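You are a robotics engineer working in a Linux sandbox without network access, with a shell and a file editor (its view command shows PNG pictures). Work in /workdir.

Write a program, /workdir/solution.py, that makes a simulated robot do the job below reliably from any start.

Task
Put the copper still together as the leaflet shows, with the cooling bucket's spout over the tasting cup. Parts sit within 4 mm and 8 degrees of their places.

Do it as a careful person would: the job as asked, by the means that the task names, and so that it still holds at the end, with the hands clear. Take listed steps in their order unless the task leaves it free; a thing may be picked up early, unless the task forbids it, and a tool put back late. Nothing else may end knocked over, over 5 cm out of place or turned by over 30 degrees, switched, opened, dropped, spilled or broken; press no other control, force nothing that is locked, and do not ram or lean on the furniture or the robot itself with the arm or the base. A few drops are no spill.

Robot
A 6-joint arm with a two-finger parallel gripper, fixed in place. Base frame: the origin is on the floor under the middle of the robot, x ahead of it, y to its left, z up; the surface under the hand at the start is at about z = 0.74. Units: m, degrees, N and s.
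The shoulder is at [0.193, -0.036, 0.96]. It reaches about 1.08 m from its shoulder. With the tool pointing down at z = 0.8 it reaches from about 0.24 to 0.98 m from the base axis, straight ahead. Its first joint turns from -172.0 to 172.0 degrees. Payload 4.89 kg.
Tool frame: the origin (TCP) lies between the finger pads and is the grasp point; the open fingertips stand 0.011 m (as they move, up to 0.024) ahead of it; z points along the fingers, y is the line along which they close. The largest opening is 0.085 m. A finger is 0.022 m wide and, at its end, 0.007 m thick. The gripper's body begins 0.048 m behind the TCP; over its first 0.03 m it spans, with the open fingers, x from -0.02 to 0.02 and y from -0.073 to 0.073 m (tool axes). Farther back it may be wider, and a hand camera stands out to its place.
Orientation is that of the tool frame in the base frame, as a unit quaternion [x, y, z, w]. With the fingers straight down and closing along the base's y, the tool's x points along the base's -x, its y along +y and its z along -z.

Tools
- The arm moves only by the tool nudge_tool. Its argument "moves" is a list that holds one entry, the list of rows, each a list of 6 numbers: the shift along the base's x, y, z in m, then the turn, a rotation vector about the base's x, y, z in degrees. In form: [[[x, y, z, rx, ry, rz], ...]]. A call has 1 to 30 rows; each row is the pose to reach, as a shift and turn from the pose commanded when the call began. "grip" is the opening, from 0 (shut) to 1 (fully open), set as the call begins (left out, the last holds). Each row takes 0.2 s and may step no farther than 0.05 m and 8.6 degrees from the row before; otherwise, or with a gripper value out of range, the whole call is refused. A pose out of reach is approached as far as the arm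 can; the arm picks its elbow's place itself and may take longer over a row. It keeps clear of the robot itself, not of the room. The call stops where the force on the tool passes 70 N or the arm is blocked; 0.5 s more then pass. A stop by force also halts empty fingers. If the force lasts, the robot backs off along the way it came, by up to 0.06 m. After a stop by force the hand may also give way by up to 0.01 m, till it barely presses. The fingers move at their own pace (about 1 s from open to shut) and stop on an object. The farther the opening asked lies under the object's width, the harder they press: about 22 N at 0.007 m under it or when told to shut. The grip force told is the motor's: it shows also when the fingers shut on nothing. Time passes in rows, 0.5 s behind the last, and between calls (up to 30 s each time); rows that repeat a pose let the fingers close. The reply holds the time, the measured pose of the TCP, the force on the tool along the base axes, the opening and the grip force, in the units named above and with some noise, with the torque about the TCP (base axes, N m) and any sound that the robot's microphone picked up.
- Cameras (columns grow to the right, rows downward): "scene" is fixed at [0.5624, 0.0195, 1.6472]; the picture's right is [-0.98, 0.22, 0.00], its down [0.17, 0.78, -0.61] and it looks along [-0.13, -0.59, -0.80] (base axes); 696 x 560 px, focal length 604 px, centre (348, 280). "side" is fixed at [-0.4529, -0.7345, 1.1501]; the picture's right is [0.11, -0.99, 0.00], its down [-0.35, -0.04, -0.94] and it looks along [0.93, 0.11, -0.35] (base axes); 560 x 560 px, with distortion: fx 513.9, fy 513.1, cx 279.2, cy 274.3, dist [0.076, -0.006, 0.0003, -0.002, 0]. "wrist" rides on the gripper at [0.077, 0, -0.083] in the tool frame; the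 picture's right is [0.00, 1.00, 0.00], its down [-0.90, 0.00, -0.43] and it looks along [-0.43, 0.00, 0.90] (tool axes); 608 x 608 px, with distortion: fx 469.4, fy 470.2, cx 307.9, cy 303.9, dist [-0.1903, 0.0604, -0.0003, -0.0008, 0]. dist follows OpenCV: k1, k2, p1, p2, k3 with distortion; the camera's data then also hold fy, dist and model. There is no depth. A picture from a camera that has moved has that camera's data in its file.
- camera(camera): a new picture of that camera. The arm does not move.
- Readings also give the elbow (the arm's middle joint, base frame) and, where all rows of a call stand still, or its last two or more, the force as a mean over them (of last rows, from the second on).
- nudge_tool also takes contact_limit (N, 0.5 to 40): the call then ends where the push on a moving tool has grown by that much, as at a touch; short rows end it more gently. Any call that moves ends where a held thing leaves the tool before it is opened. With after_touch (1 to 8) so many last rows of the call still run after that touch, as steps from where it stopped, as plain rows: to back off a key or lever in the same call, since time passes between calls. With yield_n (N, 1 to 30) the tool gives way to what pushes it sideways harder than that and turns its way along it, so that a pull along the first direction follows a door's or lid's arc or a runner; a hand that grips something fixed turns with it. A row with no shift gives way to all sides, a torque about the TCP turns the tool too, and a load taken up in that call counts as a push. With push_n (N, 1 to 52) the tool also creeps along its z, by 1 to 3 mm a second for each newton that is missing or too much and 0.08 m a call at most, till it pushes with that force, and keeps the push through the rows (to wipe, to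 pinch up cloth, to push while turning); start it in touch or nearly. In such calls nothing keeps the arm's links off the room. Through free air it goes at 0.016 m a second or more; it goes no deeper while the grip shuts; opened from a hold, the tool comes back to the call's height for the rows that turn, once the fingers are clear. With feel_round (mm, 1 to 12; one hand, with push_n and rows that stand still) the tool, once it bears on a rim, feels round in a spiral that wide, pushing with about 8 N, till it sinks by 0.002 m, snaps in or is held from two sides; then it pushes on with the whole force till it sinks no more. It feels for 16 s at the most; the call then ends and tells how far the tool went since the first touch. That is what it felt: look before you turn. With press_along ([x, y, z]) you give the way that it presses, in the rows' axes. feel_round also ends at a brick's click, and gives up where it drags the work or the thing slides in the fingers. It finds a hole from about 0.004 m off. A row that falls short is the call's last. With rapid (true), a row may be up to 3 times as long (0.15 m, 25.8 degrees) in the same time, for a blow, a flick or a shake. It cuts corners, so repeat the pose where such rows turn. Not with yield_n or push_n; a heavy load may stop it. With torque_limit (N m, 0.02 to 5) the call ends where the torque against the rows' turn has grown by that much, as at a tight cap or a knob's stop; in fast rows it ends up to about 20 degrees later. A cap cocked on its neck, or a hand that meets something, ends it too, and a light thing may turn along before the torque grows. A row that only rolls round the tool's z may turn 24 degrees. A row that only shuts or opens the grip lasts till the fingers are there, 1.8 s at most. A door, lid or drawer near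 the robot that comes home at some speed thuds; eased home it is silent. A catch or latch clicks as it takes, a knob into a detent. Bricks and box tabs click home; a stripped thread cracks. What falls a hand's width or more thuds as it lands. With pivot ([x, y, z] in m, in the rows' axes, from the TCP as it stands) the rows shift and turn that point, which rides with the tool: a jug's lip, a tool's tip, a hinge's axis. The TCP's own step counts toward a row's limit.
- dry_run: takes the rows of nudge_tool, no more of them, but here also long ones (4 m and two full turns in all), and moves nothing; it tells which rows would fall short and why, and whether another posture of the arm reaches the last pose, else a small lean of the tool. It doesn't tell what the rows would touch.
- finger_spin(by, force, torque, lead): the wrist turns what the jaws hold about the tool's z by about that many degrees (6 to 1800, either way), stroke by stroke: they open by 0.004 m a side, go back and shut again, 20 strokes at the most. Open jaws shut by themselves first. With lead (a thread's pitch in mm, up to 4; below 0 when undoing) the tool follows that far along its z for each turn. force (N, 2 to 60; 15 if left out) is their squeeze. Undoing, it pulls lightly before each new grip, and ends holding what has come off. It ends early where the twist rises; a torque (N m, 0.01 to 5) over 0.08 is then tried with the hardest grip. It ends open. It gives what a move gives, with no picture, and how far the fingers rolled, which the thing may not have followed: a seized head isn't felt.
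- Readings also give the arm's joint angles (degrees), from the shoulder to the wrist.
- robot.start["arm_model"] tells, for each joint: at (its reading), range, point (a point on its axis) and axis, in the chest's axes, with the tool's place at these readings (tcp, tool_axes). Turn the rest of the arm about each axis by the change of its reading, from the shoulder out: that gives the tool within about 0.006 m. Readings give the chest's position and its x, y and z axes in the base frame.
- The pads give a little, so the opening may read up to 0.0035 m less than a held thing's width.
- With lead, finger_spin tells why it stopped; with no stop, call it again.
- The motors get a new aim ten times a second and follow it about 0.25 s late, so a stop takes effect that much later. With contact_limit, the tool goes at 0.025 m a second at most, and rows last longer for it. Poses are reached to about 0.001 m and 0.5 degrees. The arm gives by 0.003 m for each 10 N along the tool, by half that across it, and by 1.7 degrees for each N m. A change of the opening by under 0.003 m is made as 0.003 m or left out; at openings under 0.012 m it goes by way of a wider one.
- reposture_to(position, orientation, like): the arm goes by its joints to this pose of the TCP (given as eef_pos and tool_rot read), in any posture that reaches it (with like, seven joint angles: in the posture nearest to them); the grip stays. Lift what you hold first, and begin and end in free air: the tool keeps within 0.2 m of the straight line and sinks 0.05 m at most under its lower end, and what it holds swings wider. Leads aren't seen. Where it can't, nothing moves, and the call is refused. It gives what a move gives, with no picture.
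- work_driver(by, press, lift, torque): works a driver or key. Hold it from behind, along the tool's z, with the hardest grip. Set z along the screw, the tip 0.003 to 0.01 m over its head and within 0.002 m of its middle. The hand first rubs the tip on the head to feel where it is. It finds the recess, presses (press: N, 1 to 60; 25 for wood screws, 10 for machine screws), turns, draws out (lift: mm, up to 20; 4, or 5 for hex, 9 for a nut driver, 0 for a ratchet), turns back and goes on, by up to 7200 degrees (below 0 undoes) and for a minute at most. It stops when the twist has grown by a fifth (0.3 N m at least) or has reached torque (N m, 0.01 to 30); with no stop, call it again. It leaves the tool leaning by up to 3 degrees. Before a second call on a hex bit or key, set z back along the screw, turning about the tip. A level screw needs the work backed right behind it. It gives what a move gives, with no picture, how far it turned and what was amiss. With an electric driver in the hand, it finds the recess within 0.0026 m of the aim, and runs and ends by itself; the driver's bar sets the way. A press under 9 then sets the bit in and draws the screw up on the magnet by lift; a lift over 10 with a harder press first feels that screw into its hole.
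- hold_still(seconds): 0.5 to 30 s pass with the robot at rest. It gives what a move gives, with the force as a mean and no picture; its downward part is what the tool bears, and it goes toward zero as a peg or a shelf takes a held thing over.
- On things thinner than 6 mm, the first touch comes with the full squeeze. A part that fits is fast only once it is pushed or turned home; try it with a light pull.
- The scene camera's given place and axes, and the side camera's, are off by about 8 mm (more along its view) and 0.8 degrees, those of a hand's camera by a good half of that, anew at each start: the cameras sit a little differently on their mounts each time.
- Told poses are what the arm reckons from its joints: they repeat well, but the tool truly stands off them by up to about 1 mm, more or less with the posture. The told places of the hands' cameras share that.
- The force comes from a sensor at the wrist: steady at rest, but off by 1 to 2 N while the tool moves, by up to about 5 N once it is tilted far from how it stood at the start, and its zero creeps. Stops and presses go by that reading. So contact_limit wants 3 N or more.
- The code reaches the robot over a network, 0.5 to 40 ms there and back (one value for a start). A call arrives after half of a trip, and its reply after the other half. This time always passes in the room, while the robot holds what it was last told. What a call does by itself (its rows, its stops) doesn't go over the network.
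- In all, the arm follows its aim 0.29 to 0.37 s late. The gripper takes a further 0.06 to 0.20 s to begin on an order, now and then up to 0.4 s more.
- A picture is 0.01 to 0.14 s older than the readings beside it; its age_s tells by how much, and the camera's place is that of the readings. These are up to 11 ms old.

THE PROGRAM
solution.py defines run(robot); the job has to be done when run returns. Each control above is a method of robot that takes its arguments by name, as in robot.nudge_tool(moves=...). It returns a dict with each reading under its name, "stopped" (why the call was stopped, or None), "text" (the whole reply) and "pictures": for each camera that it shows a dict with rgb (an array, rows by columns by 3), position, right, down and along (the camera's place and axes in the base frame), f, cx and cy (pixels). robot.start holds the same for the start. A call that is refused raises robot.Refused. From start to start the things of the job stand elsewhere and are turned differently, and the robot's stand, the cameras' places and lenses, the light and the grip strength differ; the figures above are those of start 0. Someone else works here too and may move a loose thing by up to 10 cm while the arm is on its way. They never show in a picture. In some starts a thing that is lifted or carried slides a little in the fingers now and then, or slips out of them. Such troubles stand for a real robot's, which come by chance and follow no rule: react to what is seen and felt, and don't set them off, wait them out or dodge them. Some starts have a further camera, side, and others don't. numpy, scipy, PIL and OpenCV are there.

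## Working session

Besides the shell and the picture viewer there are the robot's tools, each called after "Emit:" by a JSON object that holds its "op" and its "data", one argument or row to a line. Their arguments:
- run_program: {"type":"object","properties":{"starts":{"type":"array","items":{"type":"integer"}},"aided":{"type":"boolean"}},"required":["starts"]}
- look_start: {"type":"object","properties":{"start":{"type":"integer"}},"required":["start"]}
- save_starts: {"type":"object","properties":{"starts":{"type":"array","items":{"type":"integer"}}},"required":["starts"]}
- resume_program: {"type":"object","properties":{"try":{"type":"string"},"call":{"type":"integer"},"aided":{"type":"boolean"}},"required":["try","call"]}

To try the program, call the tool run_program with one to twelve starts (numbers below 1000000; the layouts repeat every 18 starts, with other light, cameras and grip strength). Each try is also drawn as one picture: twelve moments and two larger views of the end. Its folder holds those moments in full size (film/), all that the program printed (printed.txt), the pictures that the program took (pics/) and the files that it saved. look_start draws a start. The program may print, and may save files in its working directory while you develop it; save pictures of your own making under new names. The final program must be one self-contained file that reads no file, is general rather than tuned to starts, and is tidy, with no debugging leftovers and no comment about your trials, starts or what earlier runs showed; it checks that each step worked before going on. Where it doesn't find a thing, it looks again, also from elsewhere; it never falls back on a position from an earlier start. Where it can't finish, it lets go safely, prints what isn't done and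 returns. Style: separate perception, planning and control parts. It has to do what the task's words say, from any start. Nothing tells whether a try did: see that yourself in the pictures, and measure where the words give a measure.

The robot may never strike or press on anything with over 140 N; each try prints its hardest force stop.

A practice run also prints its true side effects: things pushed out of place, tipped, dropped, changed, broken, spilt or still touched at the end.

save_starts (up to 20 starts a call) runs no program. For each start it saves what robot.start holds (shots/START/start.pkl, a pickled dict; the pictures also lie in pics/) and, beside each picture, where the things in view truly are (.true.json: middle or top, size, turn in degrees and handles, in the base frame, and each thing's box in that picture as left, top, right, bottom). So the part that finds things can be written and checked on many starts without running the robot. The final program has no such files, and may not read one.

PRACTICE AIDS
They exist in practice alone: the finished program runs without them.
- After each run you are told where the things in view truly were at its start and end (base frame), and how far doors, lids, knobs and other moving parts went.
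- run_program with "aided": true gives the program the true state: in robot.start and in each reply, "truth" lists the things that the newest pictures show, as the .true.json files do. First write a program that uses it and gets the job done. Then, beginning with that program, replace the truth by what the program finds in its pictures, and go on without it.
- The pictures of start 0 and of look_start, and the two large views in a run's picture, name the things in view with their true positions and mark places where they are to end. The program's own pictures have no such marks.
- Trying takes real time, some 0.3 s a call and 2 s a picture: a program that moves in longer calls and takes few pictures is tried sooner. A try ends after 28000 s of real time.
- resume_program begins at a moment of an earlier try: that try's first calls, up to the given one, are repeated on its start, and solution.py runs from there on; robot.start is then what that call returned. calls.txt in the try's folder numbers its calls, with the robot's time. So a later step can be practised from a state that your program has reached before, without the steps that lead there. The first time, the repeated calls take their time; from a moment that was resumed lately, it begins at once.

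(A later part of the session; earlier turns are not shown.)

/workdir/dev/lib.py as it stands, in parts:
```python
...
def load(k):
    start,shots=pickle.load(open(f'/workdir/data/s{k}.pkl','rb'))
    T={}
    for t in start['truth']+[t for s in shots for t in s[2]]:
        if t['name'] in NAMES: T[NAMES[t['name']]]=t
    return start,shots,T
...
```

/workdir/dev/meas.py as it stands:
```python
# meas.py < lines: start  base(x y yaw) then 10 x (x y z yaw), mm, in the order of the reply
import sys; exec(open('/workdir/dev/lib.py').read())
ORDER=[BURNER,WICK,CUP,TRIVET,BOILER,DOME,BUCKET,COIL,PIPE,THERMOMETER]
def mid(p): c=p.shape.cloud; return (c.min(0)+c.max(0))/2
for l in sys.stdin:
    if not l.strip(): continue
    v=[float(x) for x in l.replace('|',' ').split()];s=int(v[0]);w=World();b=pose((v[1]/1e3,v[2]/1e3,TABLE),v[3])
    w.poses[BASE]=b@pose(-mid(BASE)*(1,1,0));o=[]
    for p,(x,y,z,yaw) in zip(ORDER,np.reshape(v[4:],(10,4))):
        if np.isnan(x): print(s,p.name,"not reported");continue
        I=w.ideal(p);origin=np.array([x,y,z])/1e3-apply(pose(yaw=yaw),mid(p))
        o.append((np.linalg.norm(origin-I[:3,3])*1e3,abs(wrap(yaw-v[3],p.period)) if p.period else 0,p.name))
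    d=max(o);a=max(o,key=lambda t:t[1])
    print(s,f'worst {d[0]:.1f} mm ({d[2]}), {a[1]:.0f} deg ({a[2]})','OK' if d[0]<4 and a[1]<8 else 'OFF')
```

Emit:
{"op": "run_program", "data": {
  "starts": [226,227,228,229,230,231,232,233,234,235,236,237]
}}

```text
start 226: the program ran to its end; ended at 1118 s after 454 calls; force stops 0; side effects: none; picture: runs/031_start226/film.png
truly, at the start (base frame, m): still base middle [0.563, -0.246, 0.79], turned -50.0 degrees; spirit burner middle [0.736, -0.15, 0.754], turned 39.0 degrees; wick holder middle [0.396, -0.792, 0.754], turned 113.0 degrees; tasting cup middle [0.234, -0.693, 0.76], turned 75.0 degrees; iron trivet middle [0.713, -0.422, 0.775], turned 43.0 degrees; copper boiler middle [0.963, -0.129, 0.79], turned -136.0 degrees; copper dome middle [0.826, -0.186, 0.778], turned 159.0 degrees; cooling bucket middle [0.46, -0.457, 0.782], turned -125.0 degrees; copper coil middle [0.243, -0.46, 0.792], turned 69.0 degrees; swan neck pipe middle [0.485, -0.592, 0.792], turned -135.0 degrees; thermometer middle [0.401, -0.506, 0.755], turned -153.0 degrees
truly, at the end (base frame, m): still base middle [0.563, -0.246, 0.79], turned -50.0 degrees; spirit burner middle [0.53, -0.189, 0.774], turned 35.0 degrees; wick holder middle [0.529, -0.188, 0.792], turned 117.0 degrees; tasting cup middle [0.579, -0.336, 0.78], turned -160.0 degrees; iron trivet middle [0.525, -0.187, 0.795], turned 71.0 degrees; copper boiler middle [0.529, -0.188, 0.872], turned -129.0 degrees; copper dome middle [0.528, -0.188, 0.946], turned 142.0 degrees; cooling bucket middle [0.611, -0.309, 0.875], turned -49.0 degrees; copper coil middle [0.624, -0.298, 0.896], turned 131.0 degrees; swan neck pipe middle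 [0.576, -0.242, 0.975], turned -49.0 degrees; thermometer middle [0.529, -0.188, 1.009], turned -148.0 degrees
Step 2: the tasting cup wasn't there.
Step 6: the dome is not in the fingers.
Step 6: stopped in row 8: the held thing left the tool; the commanded pose is now the measured one.
The still is assembled.

start 227: the program ran to its end; ended at 874 s after 376 calls; force stops 0; side effects: none; picture: runs/031_start227/film.png
truly, at the start (base frame, m): still base middle [0.56, -0.128, 0.79], turned -1.0 degrees; spirit burner middle [0.568, 0.006, 0.754], turned -9.0 degrees; wick holder middle [0.732, -0.527, 0.754], turned -57.0 degrees; tasting cup middle [0.758, -0.262, 0.76], turned 59.0 degrees; iron trivet middle [0.695, 0.067, 0.775], turned -17.0 degrees; copper boiler middle [0.78, -0.085, 0.79], turned -100.0 degrees; copper dome middle [0.931, 0.008, 0.778], turned -67.0 degrees; cooling bucket middle [0.536, -0.579, 0.782], turned -49.0 degrees; copper coil middle [0.578, -0.305, 0.792], turned -163.0 degrees; swan neck pipe middle [0.785, -0.427, 0.792], turned -90.0 degrees; thermometer middle [0.699, -0.458, 0.755], turned 81.0 degrees
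truly, at the end (base frame, m): still base middle [0.56, -0.128, 0.79], turned -1.0 degrees; spirit burner middle [0.496, -0.116, 0.774], turned -12.0 degrees; wick holder middle [0.496, -0.116, 0.792], turned -60.0 degrees; tasting cup middle [0.64, -0.176, 0.78], turned -2.0 degrees; iron trivet middle [0.495, -0.112, 0.795], turned 0.0 degrees; copper boiler middle [0.496, -0.115, 0.872], turned -94.0 degrees; copper dome middle [0.495, -0.116, 0.946], turned -74.0 degrees; cooling bucket middle [0.64, -0.132, 0.875], turned 0.0 degrees; copper coil middle [0.641, -0.117, 0.896], turned 179.0 degrees; swan neck pipe middle [0.567, -0.117, 0.975], turned 0.0 degrees; thermometer middle [0.496, -0.117, 1.009], turned 117.0 degrees
truly, parts that move: sixth cream game bead slides from 0 (shut) to 228 (open) mm: 0 at the start, 0 to 0 on the way, 0 at the end; sixth red game bead slides from 0 (shut) to 228 (open) mm: 0 at the start, 0 to 0 on the way, 0 at the end; fifth cream game bead slides from 0 (shut) to 228 (open) mm: 0 at the start, 0 to 0 on the way, 0 at the end; fifth red game bead slides from 0 (shut) to 228 (open) mm: 0 at the start, 0 to 0 on the way, 0 at the end
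Step 1: the spirit burner wasn't there.
The still is assembled.

start 228: the program ran to its end; ended at 833 s after 358 calls; force stops 0; side effects: none; picture: runs/031_start228/film.png
truly, at the start (base frame, m): still base middle [0.546, -0.297, 0.79], turned -38.0 degrees; spirit burner middle [0.928, -0.221, 0.754], turned -48.0 degrees; wick holder middle [0.702, -0.51, 0.754], turned -52.0 degrees; tasting cup middle [0.443, -0.394, 0.76], turned -34.0 degrees; iron trivet middle [0.718, -0.159, 0.775], turned -129.0 degrees; copper boiler middle [0.882, -0.385, 0.79], turned -37.0 degrees; copper dome middle [1.055, -0.104, 0.778], turned 123.0 degrees; cooling bucket middle [0.368, -0.614, 0.782], turned 142.0 degrees; copper coil middle [0.359, -0.758, 0.792], turned -143.0 degrees; swan neck pipe middle [0.562, -0.611, 0.792], turned -137.0 degrees; thermometer middle [0.538, -0.697, 0.755], turned -37.0 degrees
truly, at the end (base frame, m): still base middle [0.546, -0.297, 0.79], turned -38.0 degrees; spirit burner middle [0.501, -0.249, 0.774], turned -51.0 degrees; wick holder middle [0.501, -0.248, 0.792], turned -64.0 degrees; tasting cup middle [0.58, -0.383, 0.78], turned -105.0 degrees; iron trivet middle [0.503, -0.251, 0.795], turned -158.0 degrees; copper boiler middle [0.502, -0.249, 0.872], turned -48.0 degrees; copper dome middle [0.502, -0.249, 0.946], turned 95.0 degrees; cooling bucket middle [0.606, -0.349, 0.875], turned -38.0 degrees; copper coil middle [0.616, -0.337, 0.896], turned -128.0 degrees; swan neck pipe middle [0.558, -0.292, 0.975], turned -38.0 degrees; thermometer middle [0.502, -0.249, 1.009], turned -38.0 degrees
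The still is assembled.

start 229: the program ran to its end; ended at 805 s after 347 calls; force stops 0; side effects: none; picture: runs/031_start229/film.png
truly, at the start (base frame, m): still base middle [0.512, -0.289, 0.79], turned 139.0 degrees; spirit burner middle [0.717, -0.1, 0.754], turned -157.0 degrees; wick holder middle [0.467, -0.442, 0.754], turned 63.0 degrees; tasting cup middle [0.404, -0.421, 0.76], turned -163.0 degrees; iron trivet middle [0.735, -0.251, 0.775], turned 81.0 degrees; copper boiler middle [0.96, -0.381, 0.79], turned -61.0 degrees; copper dome middle [0.629, -0.171, 0.778], turned 132.0 degrees; cooling bucket middle [0.303, -0.31, 0.782], turned -156.0 degrees; copper coil middle [0.607, -0.507, 0.792], turned -28.0 degrees; swan neck pipe middle [0.482, -0.594, 0.792], turned -131.0 degrees; thermometer middle [0.471, -0.714, 0.755], turned 140.0 degrees
truly, at the end (base frame, m): still base middle [0.512, -0.289, 0.79], turned 139.0 degrees; spirit burner middle [0.553, -0.341, 0.774], turned -157.0 degrees; wick holder middle [0.552, -0.341, 0.792], turned 58.0 degrees; tasting cup middle [0.482, -0.202, 0.78], turned 130.0 degrees; iron trivet middle [0.552, -0.337, 0.795], turned 19.0 degrees; copper boiler middle [0.552, -0.34, 0.872], turned -85.0 degrees; copper dome middle [0.552, -0.34, 0.946], turned 127.0 degrees; cooling bucket middle [0.454, -0.232, 0.875], turned 138.0 degrees; copper coil middle [0.443, -0.244, 0.896], turned -42.0 degrees; swan neck pipe middle [0.498, -0.292, 0.975], turned 138.0 degrees; thermometer middle [0.553, -0.34, 1.009], turned 136.0 degrees
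truly, parts that move: third cream game bead slides from 0 (shut) to 228 (open) mm: 0 at the start, 0 to 0 on the way, 0 at the end; second cream game bead slides from 0 (shut) to 228 (open) mm: 0 at the start, 0 to 0 on the way, 0 at the end
The still is assembled.

start 230: the program ran to its end; ended at 1372 s after 556 calls; force stops 0; side effects: none; picture: runs/031_start230/film.png
truly, at the start (base frame, m): still base middle [0.53, -0.357, 0.79], turned 147.0 degrees; spirit burner middle [0.733, -0.027, 0.754], turned 130.0 degrees; wick holder middle [0.318, -0.639, 0.754], turned 58.0 degrees; tasting cup middle [0.427, -0.469, 0.76], turned -98.0 degrees; iron trivet middle [0.587, -0.152, 0.775], turned -144.0 degrees; copper boiler middle [0.803, -0.305, 0.79], turned 151.0 degrees; copper dome middle [0.978, -0.234, 0.778], turned 103.0 degrees; cooling bucket middle [0.73, -0.482, 0.782], turned 117.0 degrees; copper coil middle [0.388, -0.577, 0.792], turned 29.0 degrees; swan neck pipe middle [0.465, -0.644, 0.792], turned -131.0 degrees; thermometer middle [0.357, -0.45, 0.755], turned 19.0 degrees
truly, at the end (base frame, m): still base middle [0.53, -0.357, 0.79], turned 147.0 degrees; spirit burner middle [0.579, -0.402, 0.774], turned 128.0 degrees; wick holder middle [0.578, -0.402, 0.792], turned 69.0 degrees; tasting cup middle [0.488, -0.276, 0.78], turned -164.0 degrees; iron trivet middle [0.576, -0.406, 0.795], turned 147.0 degrees; copper boiler middle [0.578, -0.403, 0.872], turned 156.0 degrees; copper dome middle [0.577, -0.404, 0.946], turned 98.0 degrees; cooling bucket middle [0.465, -0.31, 0.875], turned 147.0 degrees; copper coil middle [0.456, -0.324, 0.896], turned 57.0 degrees; swan neck pipe middle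 [0.517, -0.365, 0.975], turned 147.0 degrees; thermometer middle [0.577, -0.403, 1.009], turned 42.0 degrees
Step 9: stopped in row 8: the held thing left the tool; the commanded pose is now the measured one.
Step 9: the swan neck didn't come to rest in its seat.
Step 9: the swan neck didn't come to rest in its seat.
Step 9: the swan neck has turned in the fingers.
Step 9: stopped in row 5: the held thing left the tool; the commanded pose is now the measured one.
The still is assembled.

start 231: the program ran to its end; ended at 754 s after 343 calls; force stops 0; side effects: none; picture: runs/031_start231/film.png
truly, at the start (base frame, m): still base middle [0.521, -0.473, 0.79], turned 137.0 degrees; spirit burner middle [0.634, -0.045, 0.754], turned -57.0 degrees; wick holder middle [0.567, -0.689, 0.754], turned -22.0 degrees; tasting cup middle [0.271, -0.766, 0.76], turned 134.0 degrees; iron trivet middle [0.613, -0.247, 0.775], turned 6.0 degrees; copper boiler middle [0.72, -0.399, 0.79], turned 138.0 degrees; copper dome middle [0.857, -0.31, 0.778], turned 108.0 degrees; cooling bucket middle [0.357, -0.579, 0.782], turned -12.0 degrees; copper coil middle [0.181, -0.534, 0.792], turned -89.0 degrees; swan neck pipe middle [0.463, -0.768, 0.792], turned -139.0 degrees; thermometer middle [0.354, -0.739, 0.755], turned 138.0 degrees
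truly, at the end (base frame, m): still base middle [0.521, -0.473, 0.79], turned 137.0 degrees; spirit burner middle [0.561, -0.526, 0.774], turned -65.0 degrees; wick holder middle [0.56, -0.526, 0.792], turned -24.0 degrees; tasting cup middle [0.494, -0.384, 0.78], turned 91.0 degrees; iron trivet middle [0.559, -0.522, 0.795], turned 17.0 degrees; copper boiler middle [0.56, -0.526, 0.872], turned 136.0 degrees; copper dome middle [0.56, -0.525, 0.946], turned 111.0 degrees; cooling bucket middle [0.466, -0.415, 0.875], turned 137.0 degrees; copper coil middle [0.454, -0.427, 0.896], turned -43.0 degrees; swan neck pipe middle [0.507, -0.477, 0.975], turned 137.0 degrees; thermometer middle [0.56, -0.526, 1.009], turned 166.0 degrees
truly, parts that move: third cream game bead slides from 0 (shut) to 228 (open) mm: 0 at the start, 0 to 0 on the way, 0 at the end; second cream game bead slides from 0 (shut) to 228 (open) mm: 0 at the start, 0 to 0 on the way, 0 at the end
The still is assembled.

start 232: the program ran to its end; ended at 870 s after 374 calls; force stops 0; side effects: none; picture: runs/031_start232/film.png
truly, at the start (base frame, m): still base middle [0.549, -0.386, 0.79], turned -36.0 degrees; spirit burner middle [0.904, -0.076, 0.754], turned -179.0 degrees; wick holder middle [0.365, -0.851, 0.754], turned 25.0 degrees; tasting cup middle [0.245, -0.811, 0.76], turned 120.0 degrees; iron trivet middle [0.725, -0.161, 0.775], turned 143.0 degrees; copper boiler middle [0.909, -0.297, 0.79], turned -70.0 degrees; copper dome middle [0.999, -0.153, 0.778], turned -158.0 degrees; cooling bucket middle [0.449, -0.611, 0.782], turned 154.0 degrees; copper coil middle [0.338, -0.461, 0.792], turned 70.0 degrees; swan neck pipe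 middle [0.505, -0.684, 0.792], turned -137.0 degrees; thermometer middle [0.614, -0.581, 0.755], turned -79.0 degrees
truly, at the end (base frame, m): still base middle [0.549, -0.386, 0.79], turned -36.0 degrees; spirit burner middle [0.504, -0.339, 0.774], turned 170.0 degrees; wick holder middle [0.504, -0.338, 0.792], turned 26.0 degrees; tasting cup middle [0.586, -0.471, 0.78], turned 74.0 degrees; iron trivet middle [0.499, -0.337, 0.795], turned 84.0 degrees; copper boiler middle [0.504, -0.338, 0.872], turned -72.0 degrees; copper dome middle [0.503, -0.339, 0.946], turned 177.0 degrees; cooling bucket middle [0.611, -0.436, 0.875], turned -36.0 degrees; copper coil middle [0.621, -0.424, 0.896], turned 54.0 degrees; swan neck pipe middle [0.561, -0.381, 0.975], turned -36.0 degrees; thermometer middle [0.503, -0.339, 1.009], turned -85.0 degrees
truly, parts that move: fifth red game bead slides from 0 (shut) to 228 (open) mm: 0 at the start, 0 to 0 on the way, 0 at the end; sixth cream game bead slides from 0 (shut) to 228 (open) mm: 0 at the start, 0 to 0 on the way, 0 at the end; fourth red game bead slides from 0 (shut) to 228 (open) mm: 0 at the start, 0 to 0 on the way, 0 at the end; fifth cream game bead slides from 0 (shut) to 228 (open) mm: 0 at the start, 0 to 0 on the way, 0 at the end
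Step 5: the boiler wasn't there.
The still is assembled.

start 233: the program ran to its end; ended at 808 s after 344 calls; force stops 0; side effects: none; picture: runs/031_start233/film.png
truly, at the start (base frame, m): still base middle [0.31, -0.399, 0.79], turned 138.0 degrees; spirit burner middle [0.403, -0.672, 0.754], turned -121.0 degrees; wick holder middle [0.383, -0.762, 0.754], turned -6.0 degrees; tasting cup middle [0.009, -0.67, 0.76], turned 149.0 degrees; iron trivet middle [0.538, -0.385, 0.775], turned 130.0 degrees; copper boiler middle [0.631, -0.548, 0.79], turned -31.0 degrees; copper dome middle [0.782, -0.518, 0.778], turned 87.0 degrees; cooling bucket middle [0.145, -0.637, 0.782], turned -108.0 degrees; copper coil middle [0.272, -0.583, 0.792], turned 77.0 degrees; swan neck pipe middle [0.289, -0.804, 0.792], turned -129.0 degrees; thermometer middle [0.063, -0.868, 0.755], turned -85.0 degrees
truly, at the end (base frame, m): still base middle [0.31, -0.399, 0.79], turned 138.0 degrees; spirit burner middle [0.351, -0.452, 0.774], turned -116.0 degrees; wick holder middle [0.35, -0.451, 0.792], turned -10.0 degrees; tasting cup middle [0.279, -0.312, 0.78], turned 139.0 degrees; iron trivet middle [0.348, -0.453, 0.795], turned 138.0 degrees; copper boiler middle [0.351, -0.451, 0.872], turned -27.0 degrees; copper dome middle [0.35, -0.451, 0.946], turned 83.0 degrees; cooling bucket middle [0.253, -0.342, 0.875], turned 139.0 degrees; copper coil middle [0.242, -0.355, 0.896], turned 48.0 degrees; swan neck pipe middle [0.296, -0.403, 0.975], turned 139.0 degrees; thermometer middle [0.349, -0.451, 1.009], turned -37.0 degrees
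truly, parts that move: sixth cream game bead slides from 0 (shut) to 228 (open) mm: 0 at the start, 0 to 0 on the way, 0 at the end; fifth cream game bead slides from 0 (shut) to 228 (open) mm: 0 at the start, 0 to 0 on the way, 0 at the end; fifth red game bead slides from 0 (shut) to 228 (open) mm: 0 at the start, 0 to 0 on the way, 0 at the end
The still is assembled.

start 234: the program ran to its end; ended at 814 s after 347 calls; force stops 0; side effects: none; picture: runs/031_start234/film.png
truly, at the start (base frame, m): still base middle [0.382, -0.534, 0.79], turned -53.0 degrees; spirit burner middle [0.745, -0.315, 0.754], turned 110.0 degrees; wick holder middle [0.244, -0.783, 0.754], turned 125.0 degrees; tasting cup middle [0.022, -0.649, 0.76], turned 105.0 degrees; iron trivet middle [0.456, -0.266, 0.775], turned -110.0 degrees; copper boiler middle [0.695, -0.591, 0.79], turned -160.0 degrees; copper dome middle [0.788, -0.479, 0.778], turned 105.0 degrees; cooling bucket middle [0.288, -0.685, 0.782], turned -81.0 degrees; copper coil middle [0.145, -0.83, 0.792], turned -53.0 degrees; swan neck pipe middle [0.324, -0.785, 0.792], turned -133.0 degrees; thermometer middle [0.41, -0.763, 0.755], turned 153.0 degrees; pipe stand middle [0.293, -0.818, 0.769], turned -133.0 degrees
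truly, at the end (base frame, m): still base middle [0.382, -0.534, 0.79], turned -53.0 degrees; spirit burner middle [0.352, -0.476, 0.774], turned 108.0 degrees; wick holder middle [0.351, -0.475, 0.792], turned 124.0 degrees; tasting cup middle [0.393, -0.626, 0.78], turned 53.0 degrees; iron trivet middle [0.353, -0.479, 0.795], turned -172.0 degrees; copper boiler middle [0.352, -0.475, 0.872], turned -159.0 degrees; copper dome middle [0.352, -0.475, 0.946], turned 100.0 degrees; cooling bucket middle [0.428, -0.601, 0.875], turned -52.0 degrees; copper coil middle [0.439, -0.591, 0.896], turned -53.0 degrees; swan neck pipe middle [0.395, -0.533, 0.975], turned -53.0 degrees; thermometer middle [0.352, -0.476, 1.009], turned 144.0 degrees
truly, parts that move: third cream game bead slides from 0 (shut) to 228 (open) mm: 0 at the start, 0 to 0 on the way, 0 at the end; second cream game bead slides from 0 (shut) to 228 (open) mm: 0 at the start, 0 to 0 on the way, 0 at the end
The still is assembled.

start 235: the program ran to its end; ended at 868 s after 336 calls; force stops 0; side effects: st trivet on the floor; picture: runs/031_start235/film.png
truly, at the start (base frame, m): still base middle [0.646, -0.509, 0.79], turned -135.0 degrees; spirit burner middle [0.971, -0.315, 0.754], turned 34.0 degrees; wick holder middle [0.232, -0.775, 0.754], turned -23.0 degrees; tasting cup middle [0.426, -0.746, 0.76], turned 37.0 degrees; iron trivet middle [0.717, -0.264, 0.775], turned 107.0 degrees; copper boiler middle [0.878, -0.41, 0.79], turned -112.0 degrees; copper dome middle [0.806, -0.143, 0.778], turned 177.0 degrees; cooling bucket middle [0.34, -0.582, 0.782], turned 163.0 degrees; copper coil middle [0.339, -0.971, 0.792], turned 144.0 degrees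; swan neck pipe middle [0.519, -0.763, 0.792], turned -135.0 degrees; thermometer middle [0.328, -0.71, 0.755], turned -154.0 degrees
truly, at the end (base frame, m): still base middle [0.646, -0.509, 0.79], turned -135.0 degrees; spirit burner middle [0.702, -0.472, 0.774], turned 10.0 degrees; wick holder middle [0.701, -0.473, 0.792], turned -8.0 degrees; tasting cup middle [0.557, -0.533, 0.78], turned 66.0 degrees; iron trivet middle [-0.485, 0.347, 0.036], turned -26.0 degrees; copper boiler middle [0.878, -0.41, 0.79], turned -112.0 degrees; copper dome middle [0.806, -0.143, 0.778], turned 177.0 degrees; cooling bucket middle [0.34, -0.582, 0.782], turned 163.0 degrees; copper coil middle [0.339, -0.971, 0.792], turned 144.0 degrees; swan neck pipe middle [0.519, -0.763, 0.792], turned -135.0 degrees; thermometer middle [0.328, -0.71, 0.755], turned -154.0 degrees
truly, parts that move: sixth red game bead slides from 0 (shut) to 228 (open) mm: 0 at the start, 0 to 0 on the way, 0 at the end; fifth red game bead slides from 0 (shut) to 228 (open) mm: 0 at the start, 0 to 0 on the way, 0 at the end; fifth cream game bead slides from 0 (shut) to 228 (open) mm: 0 at the start, 0 to 0 on the way, 0 at the end
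Step 4: stopped in row 5: the held thing left the tool; the commanded pose is now the measured one.
Step 4: stopped in row 6: the held thing left the tool; the commanded pose is now the measured one.
Stopped: the trivet is not to be seen.
Not in place: trivet, boiler, dome, cooling bucket, coil, swan neck, thermometer.

start 236: the program ran to its end; ended at 871 s after 375 calls; force stops 0; side effects: none; picture: runs/031_start236/film.png
truly, at the start (base frame, m): still base middle [0.708, -0.307, 0.79], turned -129.0 degrees; spirit burner middle [1.023, -0.256, 0.754], turned 42.0 degrees; wick holder middle [0.351, -0.714, 0.754], turned 131.0 degrees; tasting cup middle [0.509, -0.389, 0.76], turned 141.0 degrees; iron trivet middle [0.532, -0.1, 0.775], turned 100.0 degrees; copper boiler middle [0.795, 0.001, 0.79], turned 169.0 degrees; copper dome middle [0.937, -0.065, 0.778], turned -115.0 degrees; cooling bucket middle [0.47, -0.307, 0.782], turned 129.0 degrees; copper coil middle [0.359, -0.575, 0.792], turned -85.0 degrees; swan neck pipe middle [0.523, -0.611, 0.792], turned -137.0 degrees; thermometer middle [0.429, -0.482, 0.755], turned 113.0 degrees
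truly, at the end (base frame, m): still base middle [0.708, -0.307, 0.79], turned -129.0 degrees; spirit burner middle [0.759, -0.264, 0.774], turned 33.0 degrees; wick holder middle [0.759, -0.264, 0.792], turned 130.0 degrees; tasting cup middle [0.622, -0.34, 0.78], turned 155.0 degrees; iron trivet middle [0.756, -0.265, 0.795], turned 111.0 degrees; copper boiler middle [0.759, -0.264, 0.872], turned 169.0 degrees; copper dome middle [0.758, -0.263, 0.946], turned -123.0 degrees; cooling bucket middle [0.654, -0.366, 0.875], turned -129.0 degrees; copper coil middle [0.667, -0.376, 0.896], turned -39.0 degrees; swan neck pipe middle [0.713, -0.319, 0.975], turned -129.0 degrees; thermometer middle [0.758, -0.262, 1.009], turned 57.0 degrees
truly, parts that move: second cream game bead slides from 0 (shut) to 228 (open) mm: 0 at the start, 0 to 0 on the way, 0 at the end
Step 8: the coil wasn't there.
The still is assembled.

start 237: the program ran to its end; ended at 773 s after 345 calls; force stops 0; side effects: none; picture: runs/031_start237/film.png
truly, at the start (base frame, m): still base middle [0.609, -0.377, 0.79], turned -64.0 degrees; spirit burner middle [0.8, -0.013, 0.754], turned 80.0 degrees; wick holder middle [0.467, -0.455, 0.754], turned 153.0 degrees; tasting cup middle [0.235, -0.683, 0.76], turned 27.0 degrees; iron trivet middle [0.713, -0.165, 0.775], turned 31.0 degrees; copper boiler middle [0.869, -0.486, 0.79], turned 114.0 degrees; copper dome middle [0.992, -0.372, 0.778], turned -71.0 degrees; cooling bucket middle [0.341, -0.253, 0.782], turned -111.0 degrees; copper coil middle [0.431, -0.53, 0.792], turned 34.0 degrees; swan neck pipe middle [0.515, -0.609, 0.792], turned -134.0 degrees; thermometer middle [0.403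, -0.609, 0.755], turned -31.0 degrees
truly, at the end (base frame, m): still base middle [0.609, -0.377, 0.79], turned -64.0 degrees; spirit burner middle [0.591, -0.313, 0.774], turned 82.0 degrees; wick holder middle [0.591, -0.312, 0.792], turned 157.0 degrees; tasting cup middle [0.602, -0.47, 0.78], turned 139.0 degrees; iron trivet middle [0.587, -0.311, 0.795], turned 56.0 degrees; copper boiler middle [0.591, -0.314, 0.872], turned 113.0 degrees; copper dome middle [0.59, -0.314, 0.946], turned -79.0 degrees; cooling bucket middle [0.64, -0.45, 0.875], turned -63.0 degrees; copper coil middle [0.654, -0.444, 0.896], turned 24.0 degrees; swan neck pipe middle [0.622, -0.379, 0.975], turned -64.0 degrees; thermometer middle [0.59, -0.314, 1.009], turned -34.0 degrees
truly, parts that move: sixth red game bead slides from 0 (shut) to 228 (open) mm: 0 at the start, 0 to 0 on the way, 0 at the end; fifth red game bead slides from 0 (shut) to 228 (open) mm: 0 at the start, 0 to 0 on the way, 0 at the end; fourth red game bead slides from 0 (shut) to 228 (open) mm: 0 at the start, 0 to 0 on the way, 0 at the end
The still is assembled.
```

```bash
cd /workdir && md5sum solution.py
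python3 dev/meas.py <<'E'
226 563 -246 -50|530 -189 774 35|529 -188 792 117|579 -336 780 -160|525 -187 795 71|529 -188 872 -129|528 -188 946 142|611 -309 875 -49|624 -298 896 131|576 -242 975 -49|529 -188 1009 -148
227 560 -128 -1|496 -116 774 -12|496 -116 792 -60|640 -176 780 -2|495 -112 795 0|496 -115 872 -94|495 -116 946 -74|640 -132 875 0|641 -117 896 179|567 -117 975 0|496 -117 1009 117
228 546 -297 -38|501 -249 774 -51|501 -248 792 -64|580 -383 780 -105|503 -251 795 -158|502 -249 872 -48|502 -249 946 95|606 -349 875 -38|616 -337 896 -128|558 -292 975 -38|502 -249 1009 -38
229 512 -289 139|553 -341 774 -157|552 -341 792 58|482 -202 780 130|552 -337 795 19|552 -340 872 -85|552 -340 946 127|454 -232 875 138|443 -244 896 -42|498 -292 975 138|553 -340 1009 136
230 530 -357 147|579 -402 774 128|578 -402 792 69|488 -276 780 -164|576 -406 795 147|578 -403 872 156|577 -404 946 98|465 -310 875 147|456 -324 896 57|517 -365 975 147|577 -403 1009 42
231 521 -473 137|561 -526 774 -65|560 -526 792 -24|494 -384 780 91|559 -522 795 17|560 -526 872 136|560 -525 946 111|466 -415 875 137|454 -427 896 -43|507 -477 975 137|560 -526 1009 166
232 549 -386 -36|504 -339 774 170|504 -338 792 26|586 -471 780 74|499 -337 795 84|504 -338 872 -72|503 -339 946 177|611 -436 875 -36|621 -424 896 54|561 -381 975 -36|503 -339 1009 -85
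233 310 -399 138|351 -452 774 -116|350 -451 792 -10|279 -312 780 139|348 -453 795 138|351 -451 872 -27|350 -451 946 83|253 -342 875 139|242 -355 896 48|296 -403 975 139|349 -451 1009 -37
234 382 -534 -53|352 -476 774 108|351 -475 792 124|393 -626 780 53|353 -479 795 -172|352 -475 872 -159|352 -475 946 100|428 -601 875 -52|439 -591 896 -53|395 -533 975 -53|352 -476 1009 144
236 708 -307 -129|759 -264 774 33|759 -264 792 130|622 -340 780 155|756 -265 795 111|759 -264 872 169|758 -263 946 -123|654 -366 875 -129|667 -376 896 -39|713 -319 975 -129|758 -262 1009 57
237 609 -377 -64|591 -313 774 82|591 -312 792 157|602 -470 780 139|587 -311 795 56|591 -314 872 113|590 -314 946 -79|640 -450 875 -63|654 -444 896 24|622 -379 975 -64|590 -314 1009 -34
E
grep -c "left the tool\|not in the fingers" runs/031_*/printed.txt | grep -v ":0"
python3 - <<'E'
import glob,json,cv2,numpy as np
F=[f for f in sorted(glob.glob('/workdir/runs/031_start235/pics/*_wrist.png')) if int(f.split('/')[-1][:3])>=155][:24];T=[]
for f in F:
    k=f.split('/')[-1][:3];print(k,json.load(open(f[:-3]+'json'))['position'],end='; ')
    t=cv2.resize(cv2.imread(f),(240,240),interpolation=cv2.INTER_AREA);cv2.putText(t,k,(4,18),0,0.6,(0,255,255),2);T.append(t)
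cv2.imwrite('/workdir/dev/o.png',np.vstack([np.hstack(T[i:i+6]) for i in range(0,24,6)]))
E
```

```text
1e6e1a9feaebe851b6852320f0ed80b4  solution.py
226 worst 2.3 mm (dome), 1 deg (trivet) OK
227 worst 2.0 mm (thermometer), 1 deg (trivet) OK
228 worst 1.6 mm (spirit burner), 0 deg (spirit burner) OK
229 worst 2.7 mm (swan neck), 1 deg (cooling bucket) OK
230 worst 2.1 mm (swan neck), 0 deg (spirit burner) OK
231 worst 1.7 mm (swan neck), 0 deg (spirit burner) OK
232 worst 1.1 mm (trivet), 0 deg (spirit burner) OK
233 worst 2.8 mm (tasting cup), 1 deg (cooling bucket) OK
234 worst 1.2 mm (wick holder), 1 deg (trivet) OK
236 worst 1.9 mm (thermometer), 0 deg (spirit burner) OK
237 worst 1.7 mm (swan neck), 2 deg (coil) OK
runs/031_start226/printed.txt:2
runs/031_start230/printed.txt:2
runs/031_start235/printed.txt:2
156 [0.6964, -0.1758, 1.0256]; 159 [0.6959, -0.1776, 0.9405]; 165 [0.6957, -0.1763, 0.9346]; 173 [0.8023, -0.4041, 1.1765]; 176 [0.5885, -0.1892, 1.1765]; 180 [0.8502, -0.0485, 1.1224]; 185 [0.9222, -0.2293, 1.038]; 187 [0.8227, -0.3445, 0.9846]; 190 [0.8159, -0.148, 1.0202]; 195 [0.8255, -0.3399, 0.9799]; 198 [0.8618, -0.2854, 0.925]; 203 [0.8815, -0.2564, 0.9359]; 209 [0.6505, 0.0825, 0.8237]; 220 [0.6767, 0.0173, 1.0426]; 223 [0.8641, 0.1623, 1.0063]; 227 [0.7715, -0.0427, 1.0502]; 230 [0.7396, -0.0068, 0.9794]; 235 [0.7241, 0.0105, 0.9815]; 243 [0.7667, -0.225, 1.0772]; 246 [0.6098, 0.0272, 1.1302]; 250 [0.9025, 0.1065, 1.1304]; 254 [0.7674, -0.0225, 1.1572]; 258 [0.6413, 0.2459, 1.0767]; 260 [0.7664, 0.1849, 1.1298]; 
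```

View /workdir/dev/o.png

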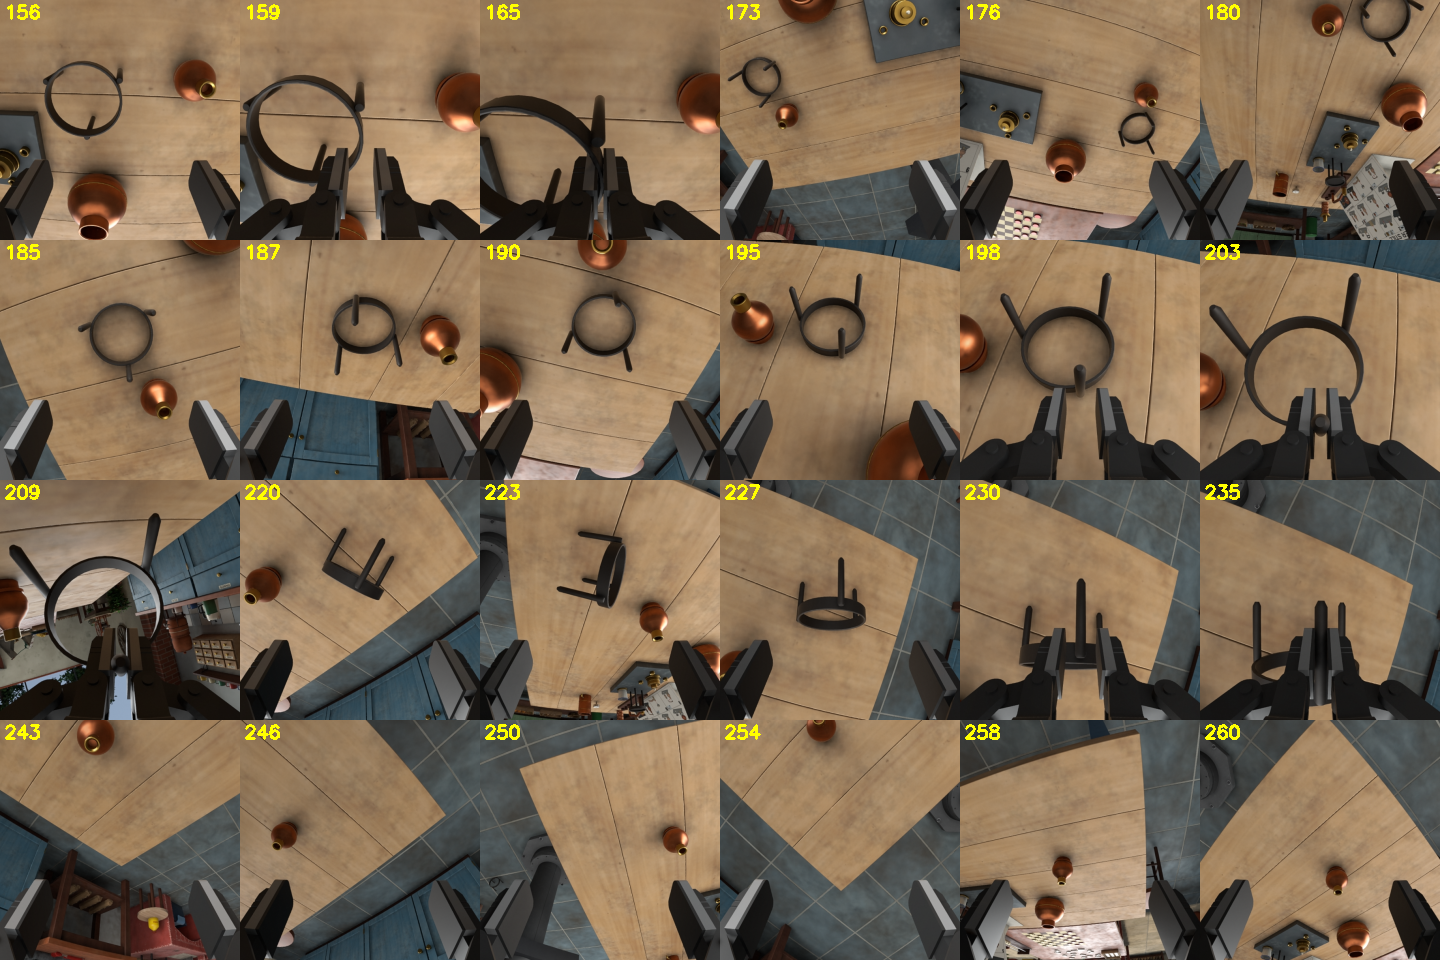

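View /workdir/runs/031_start235/film.png

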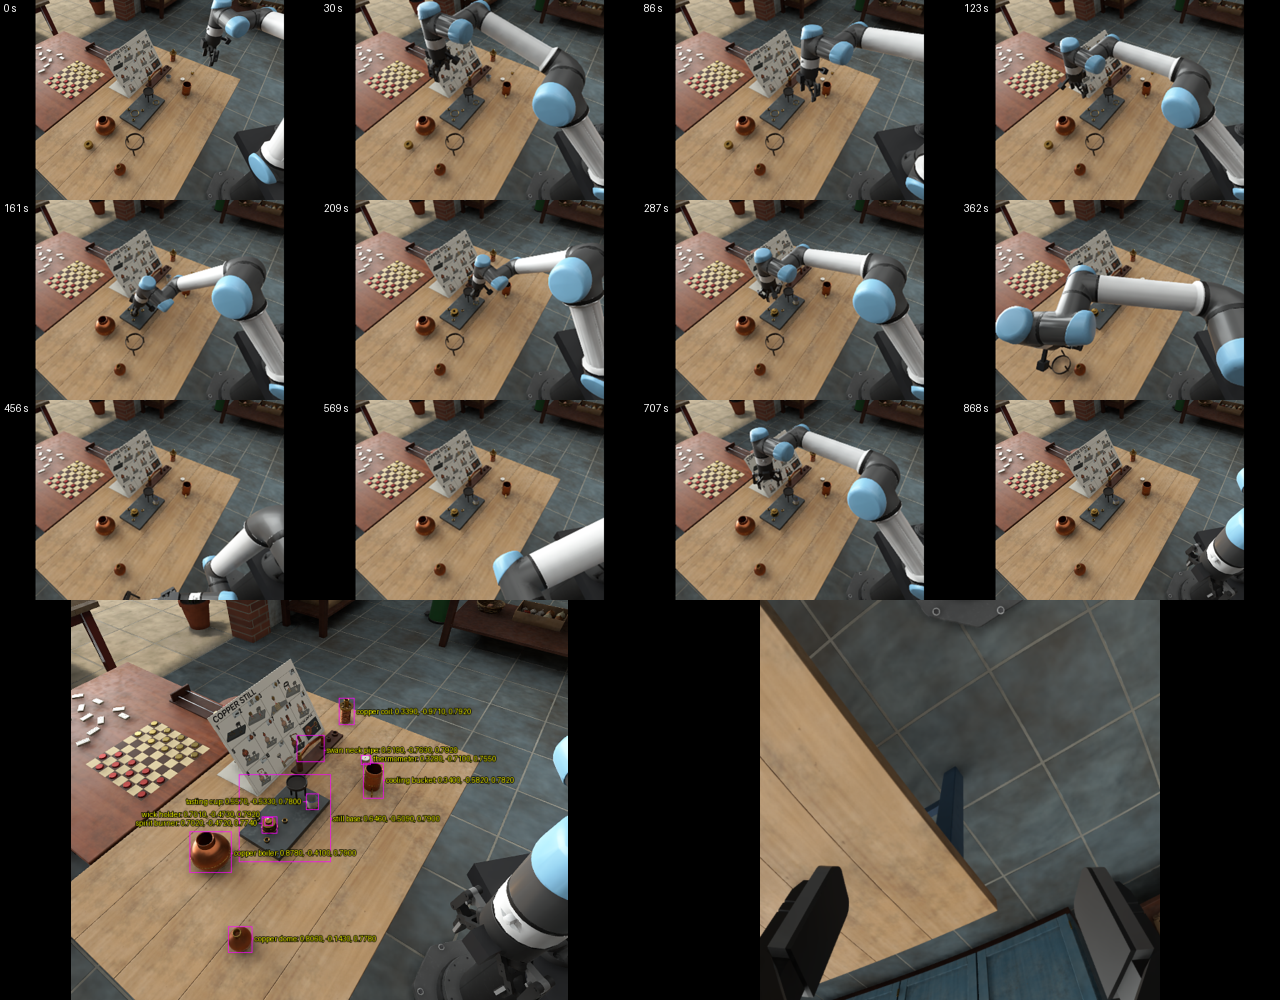

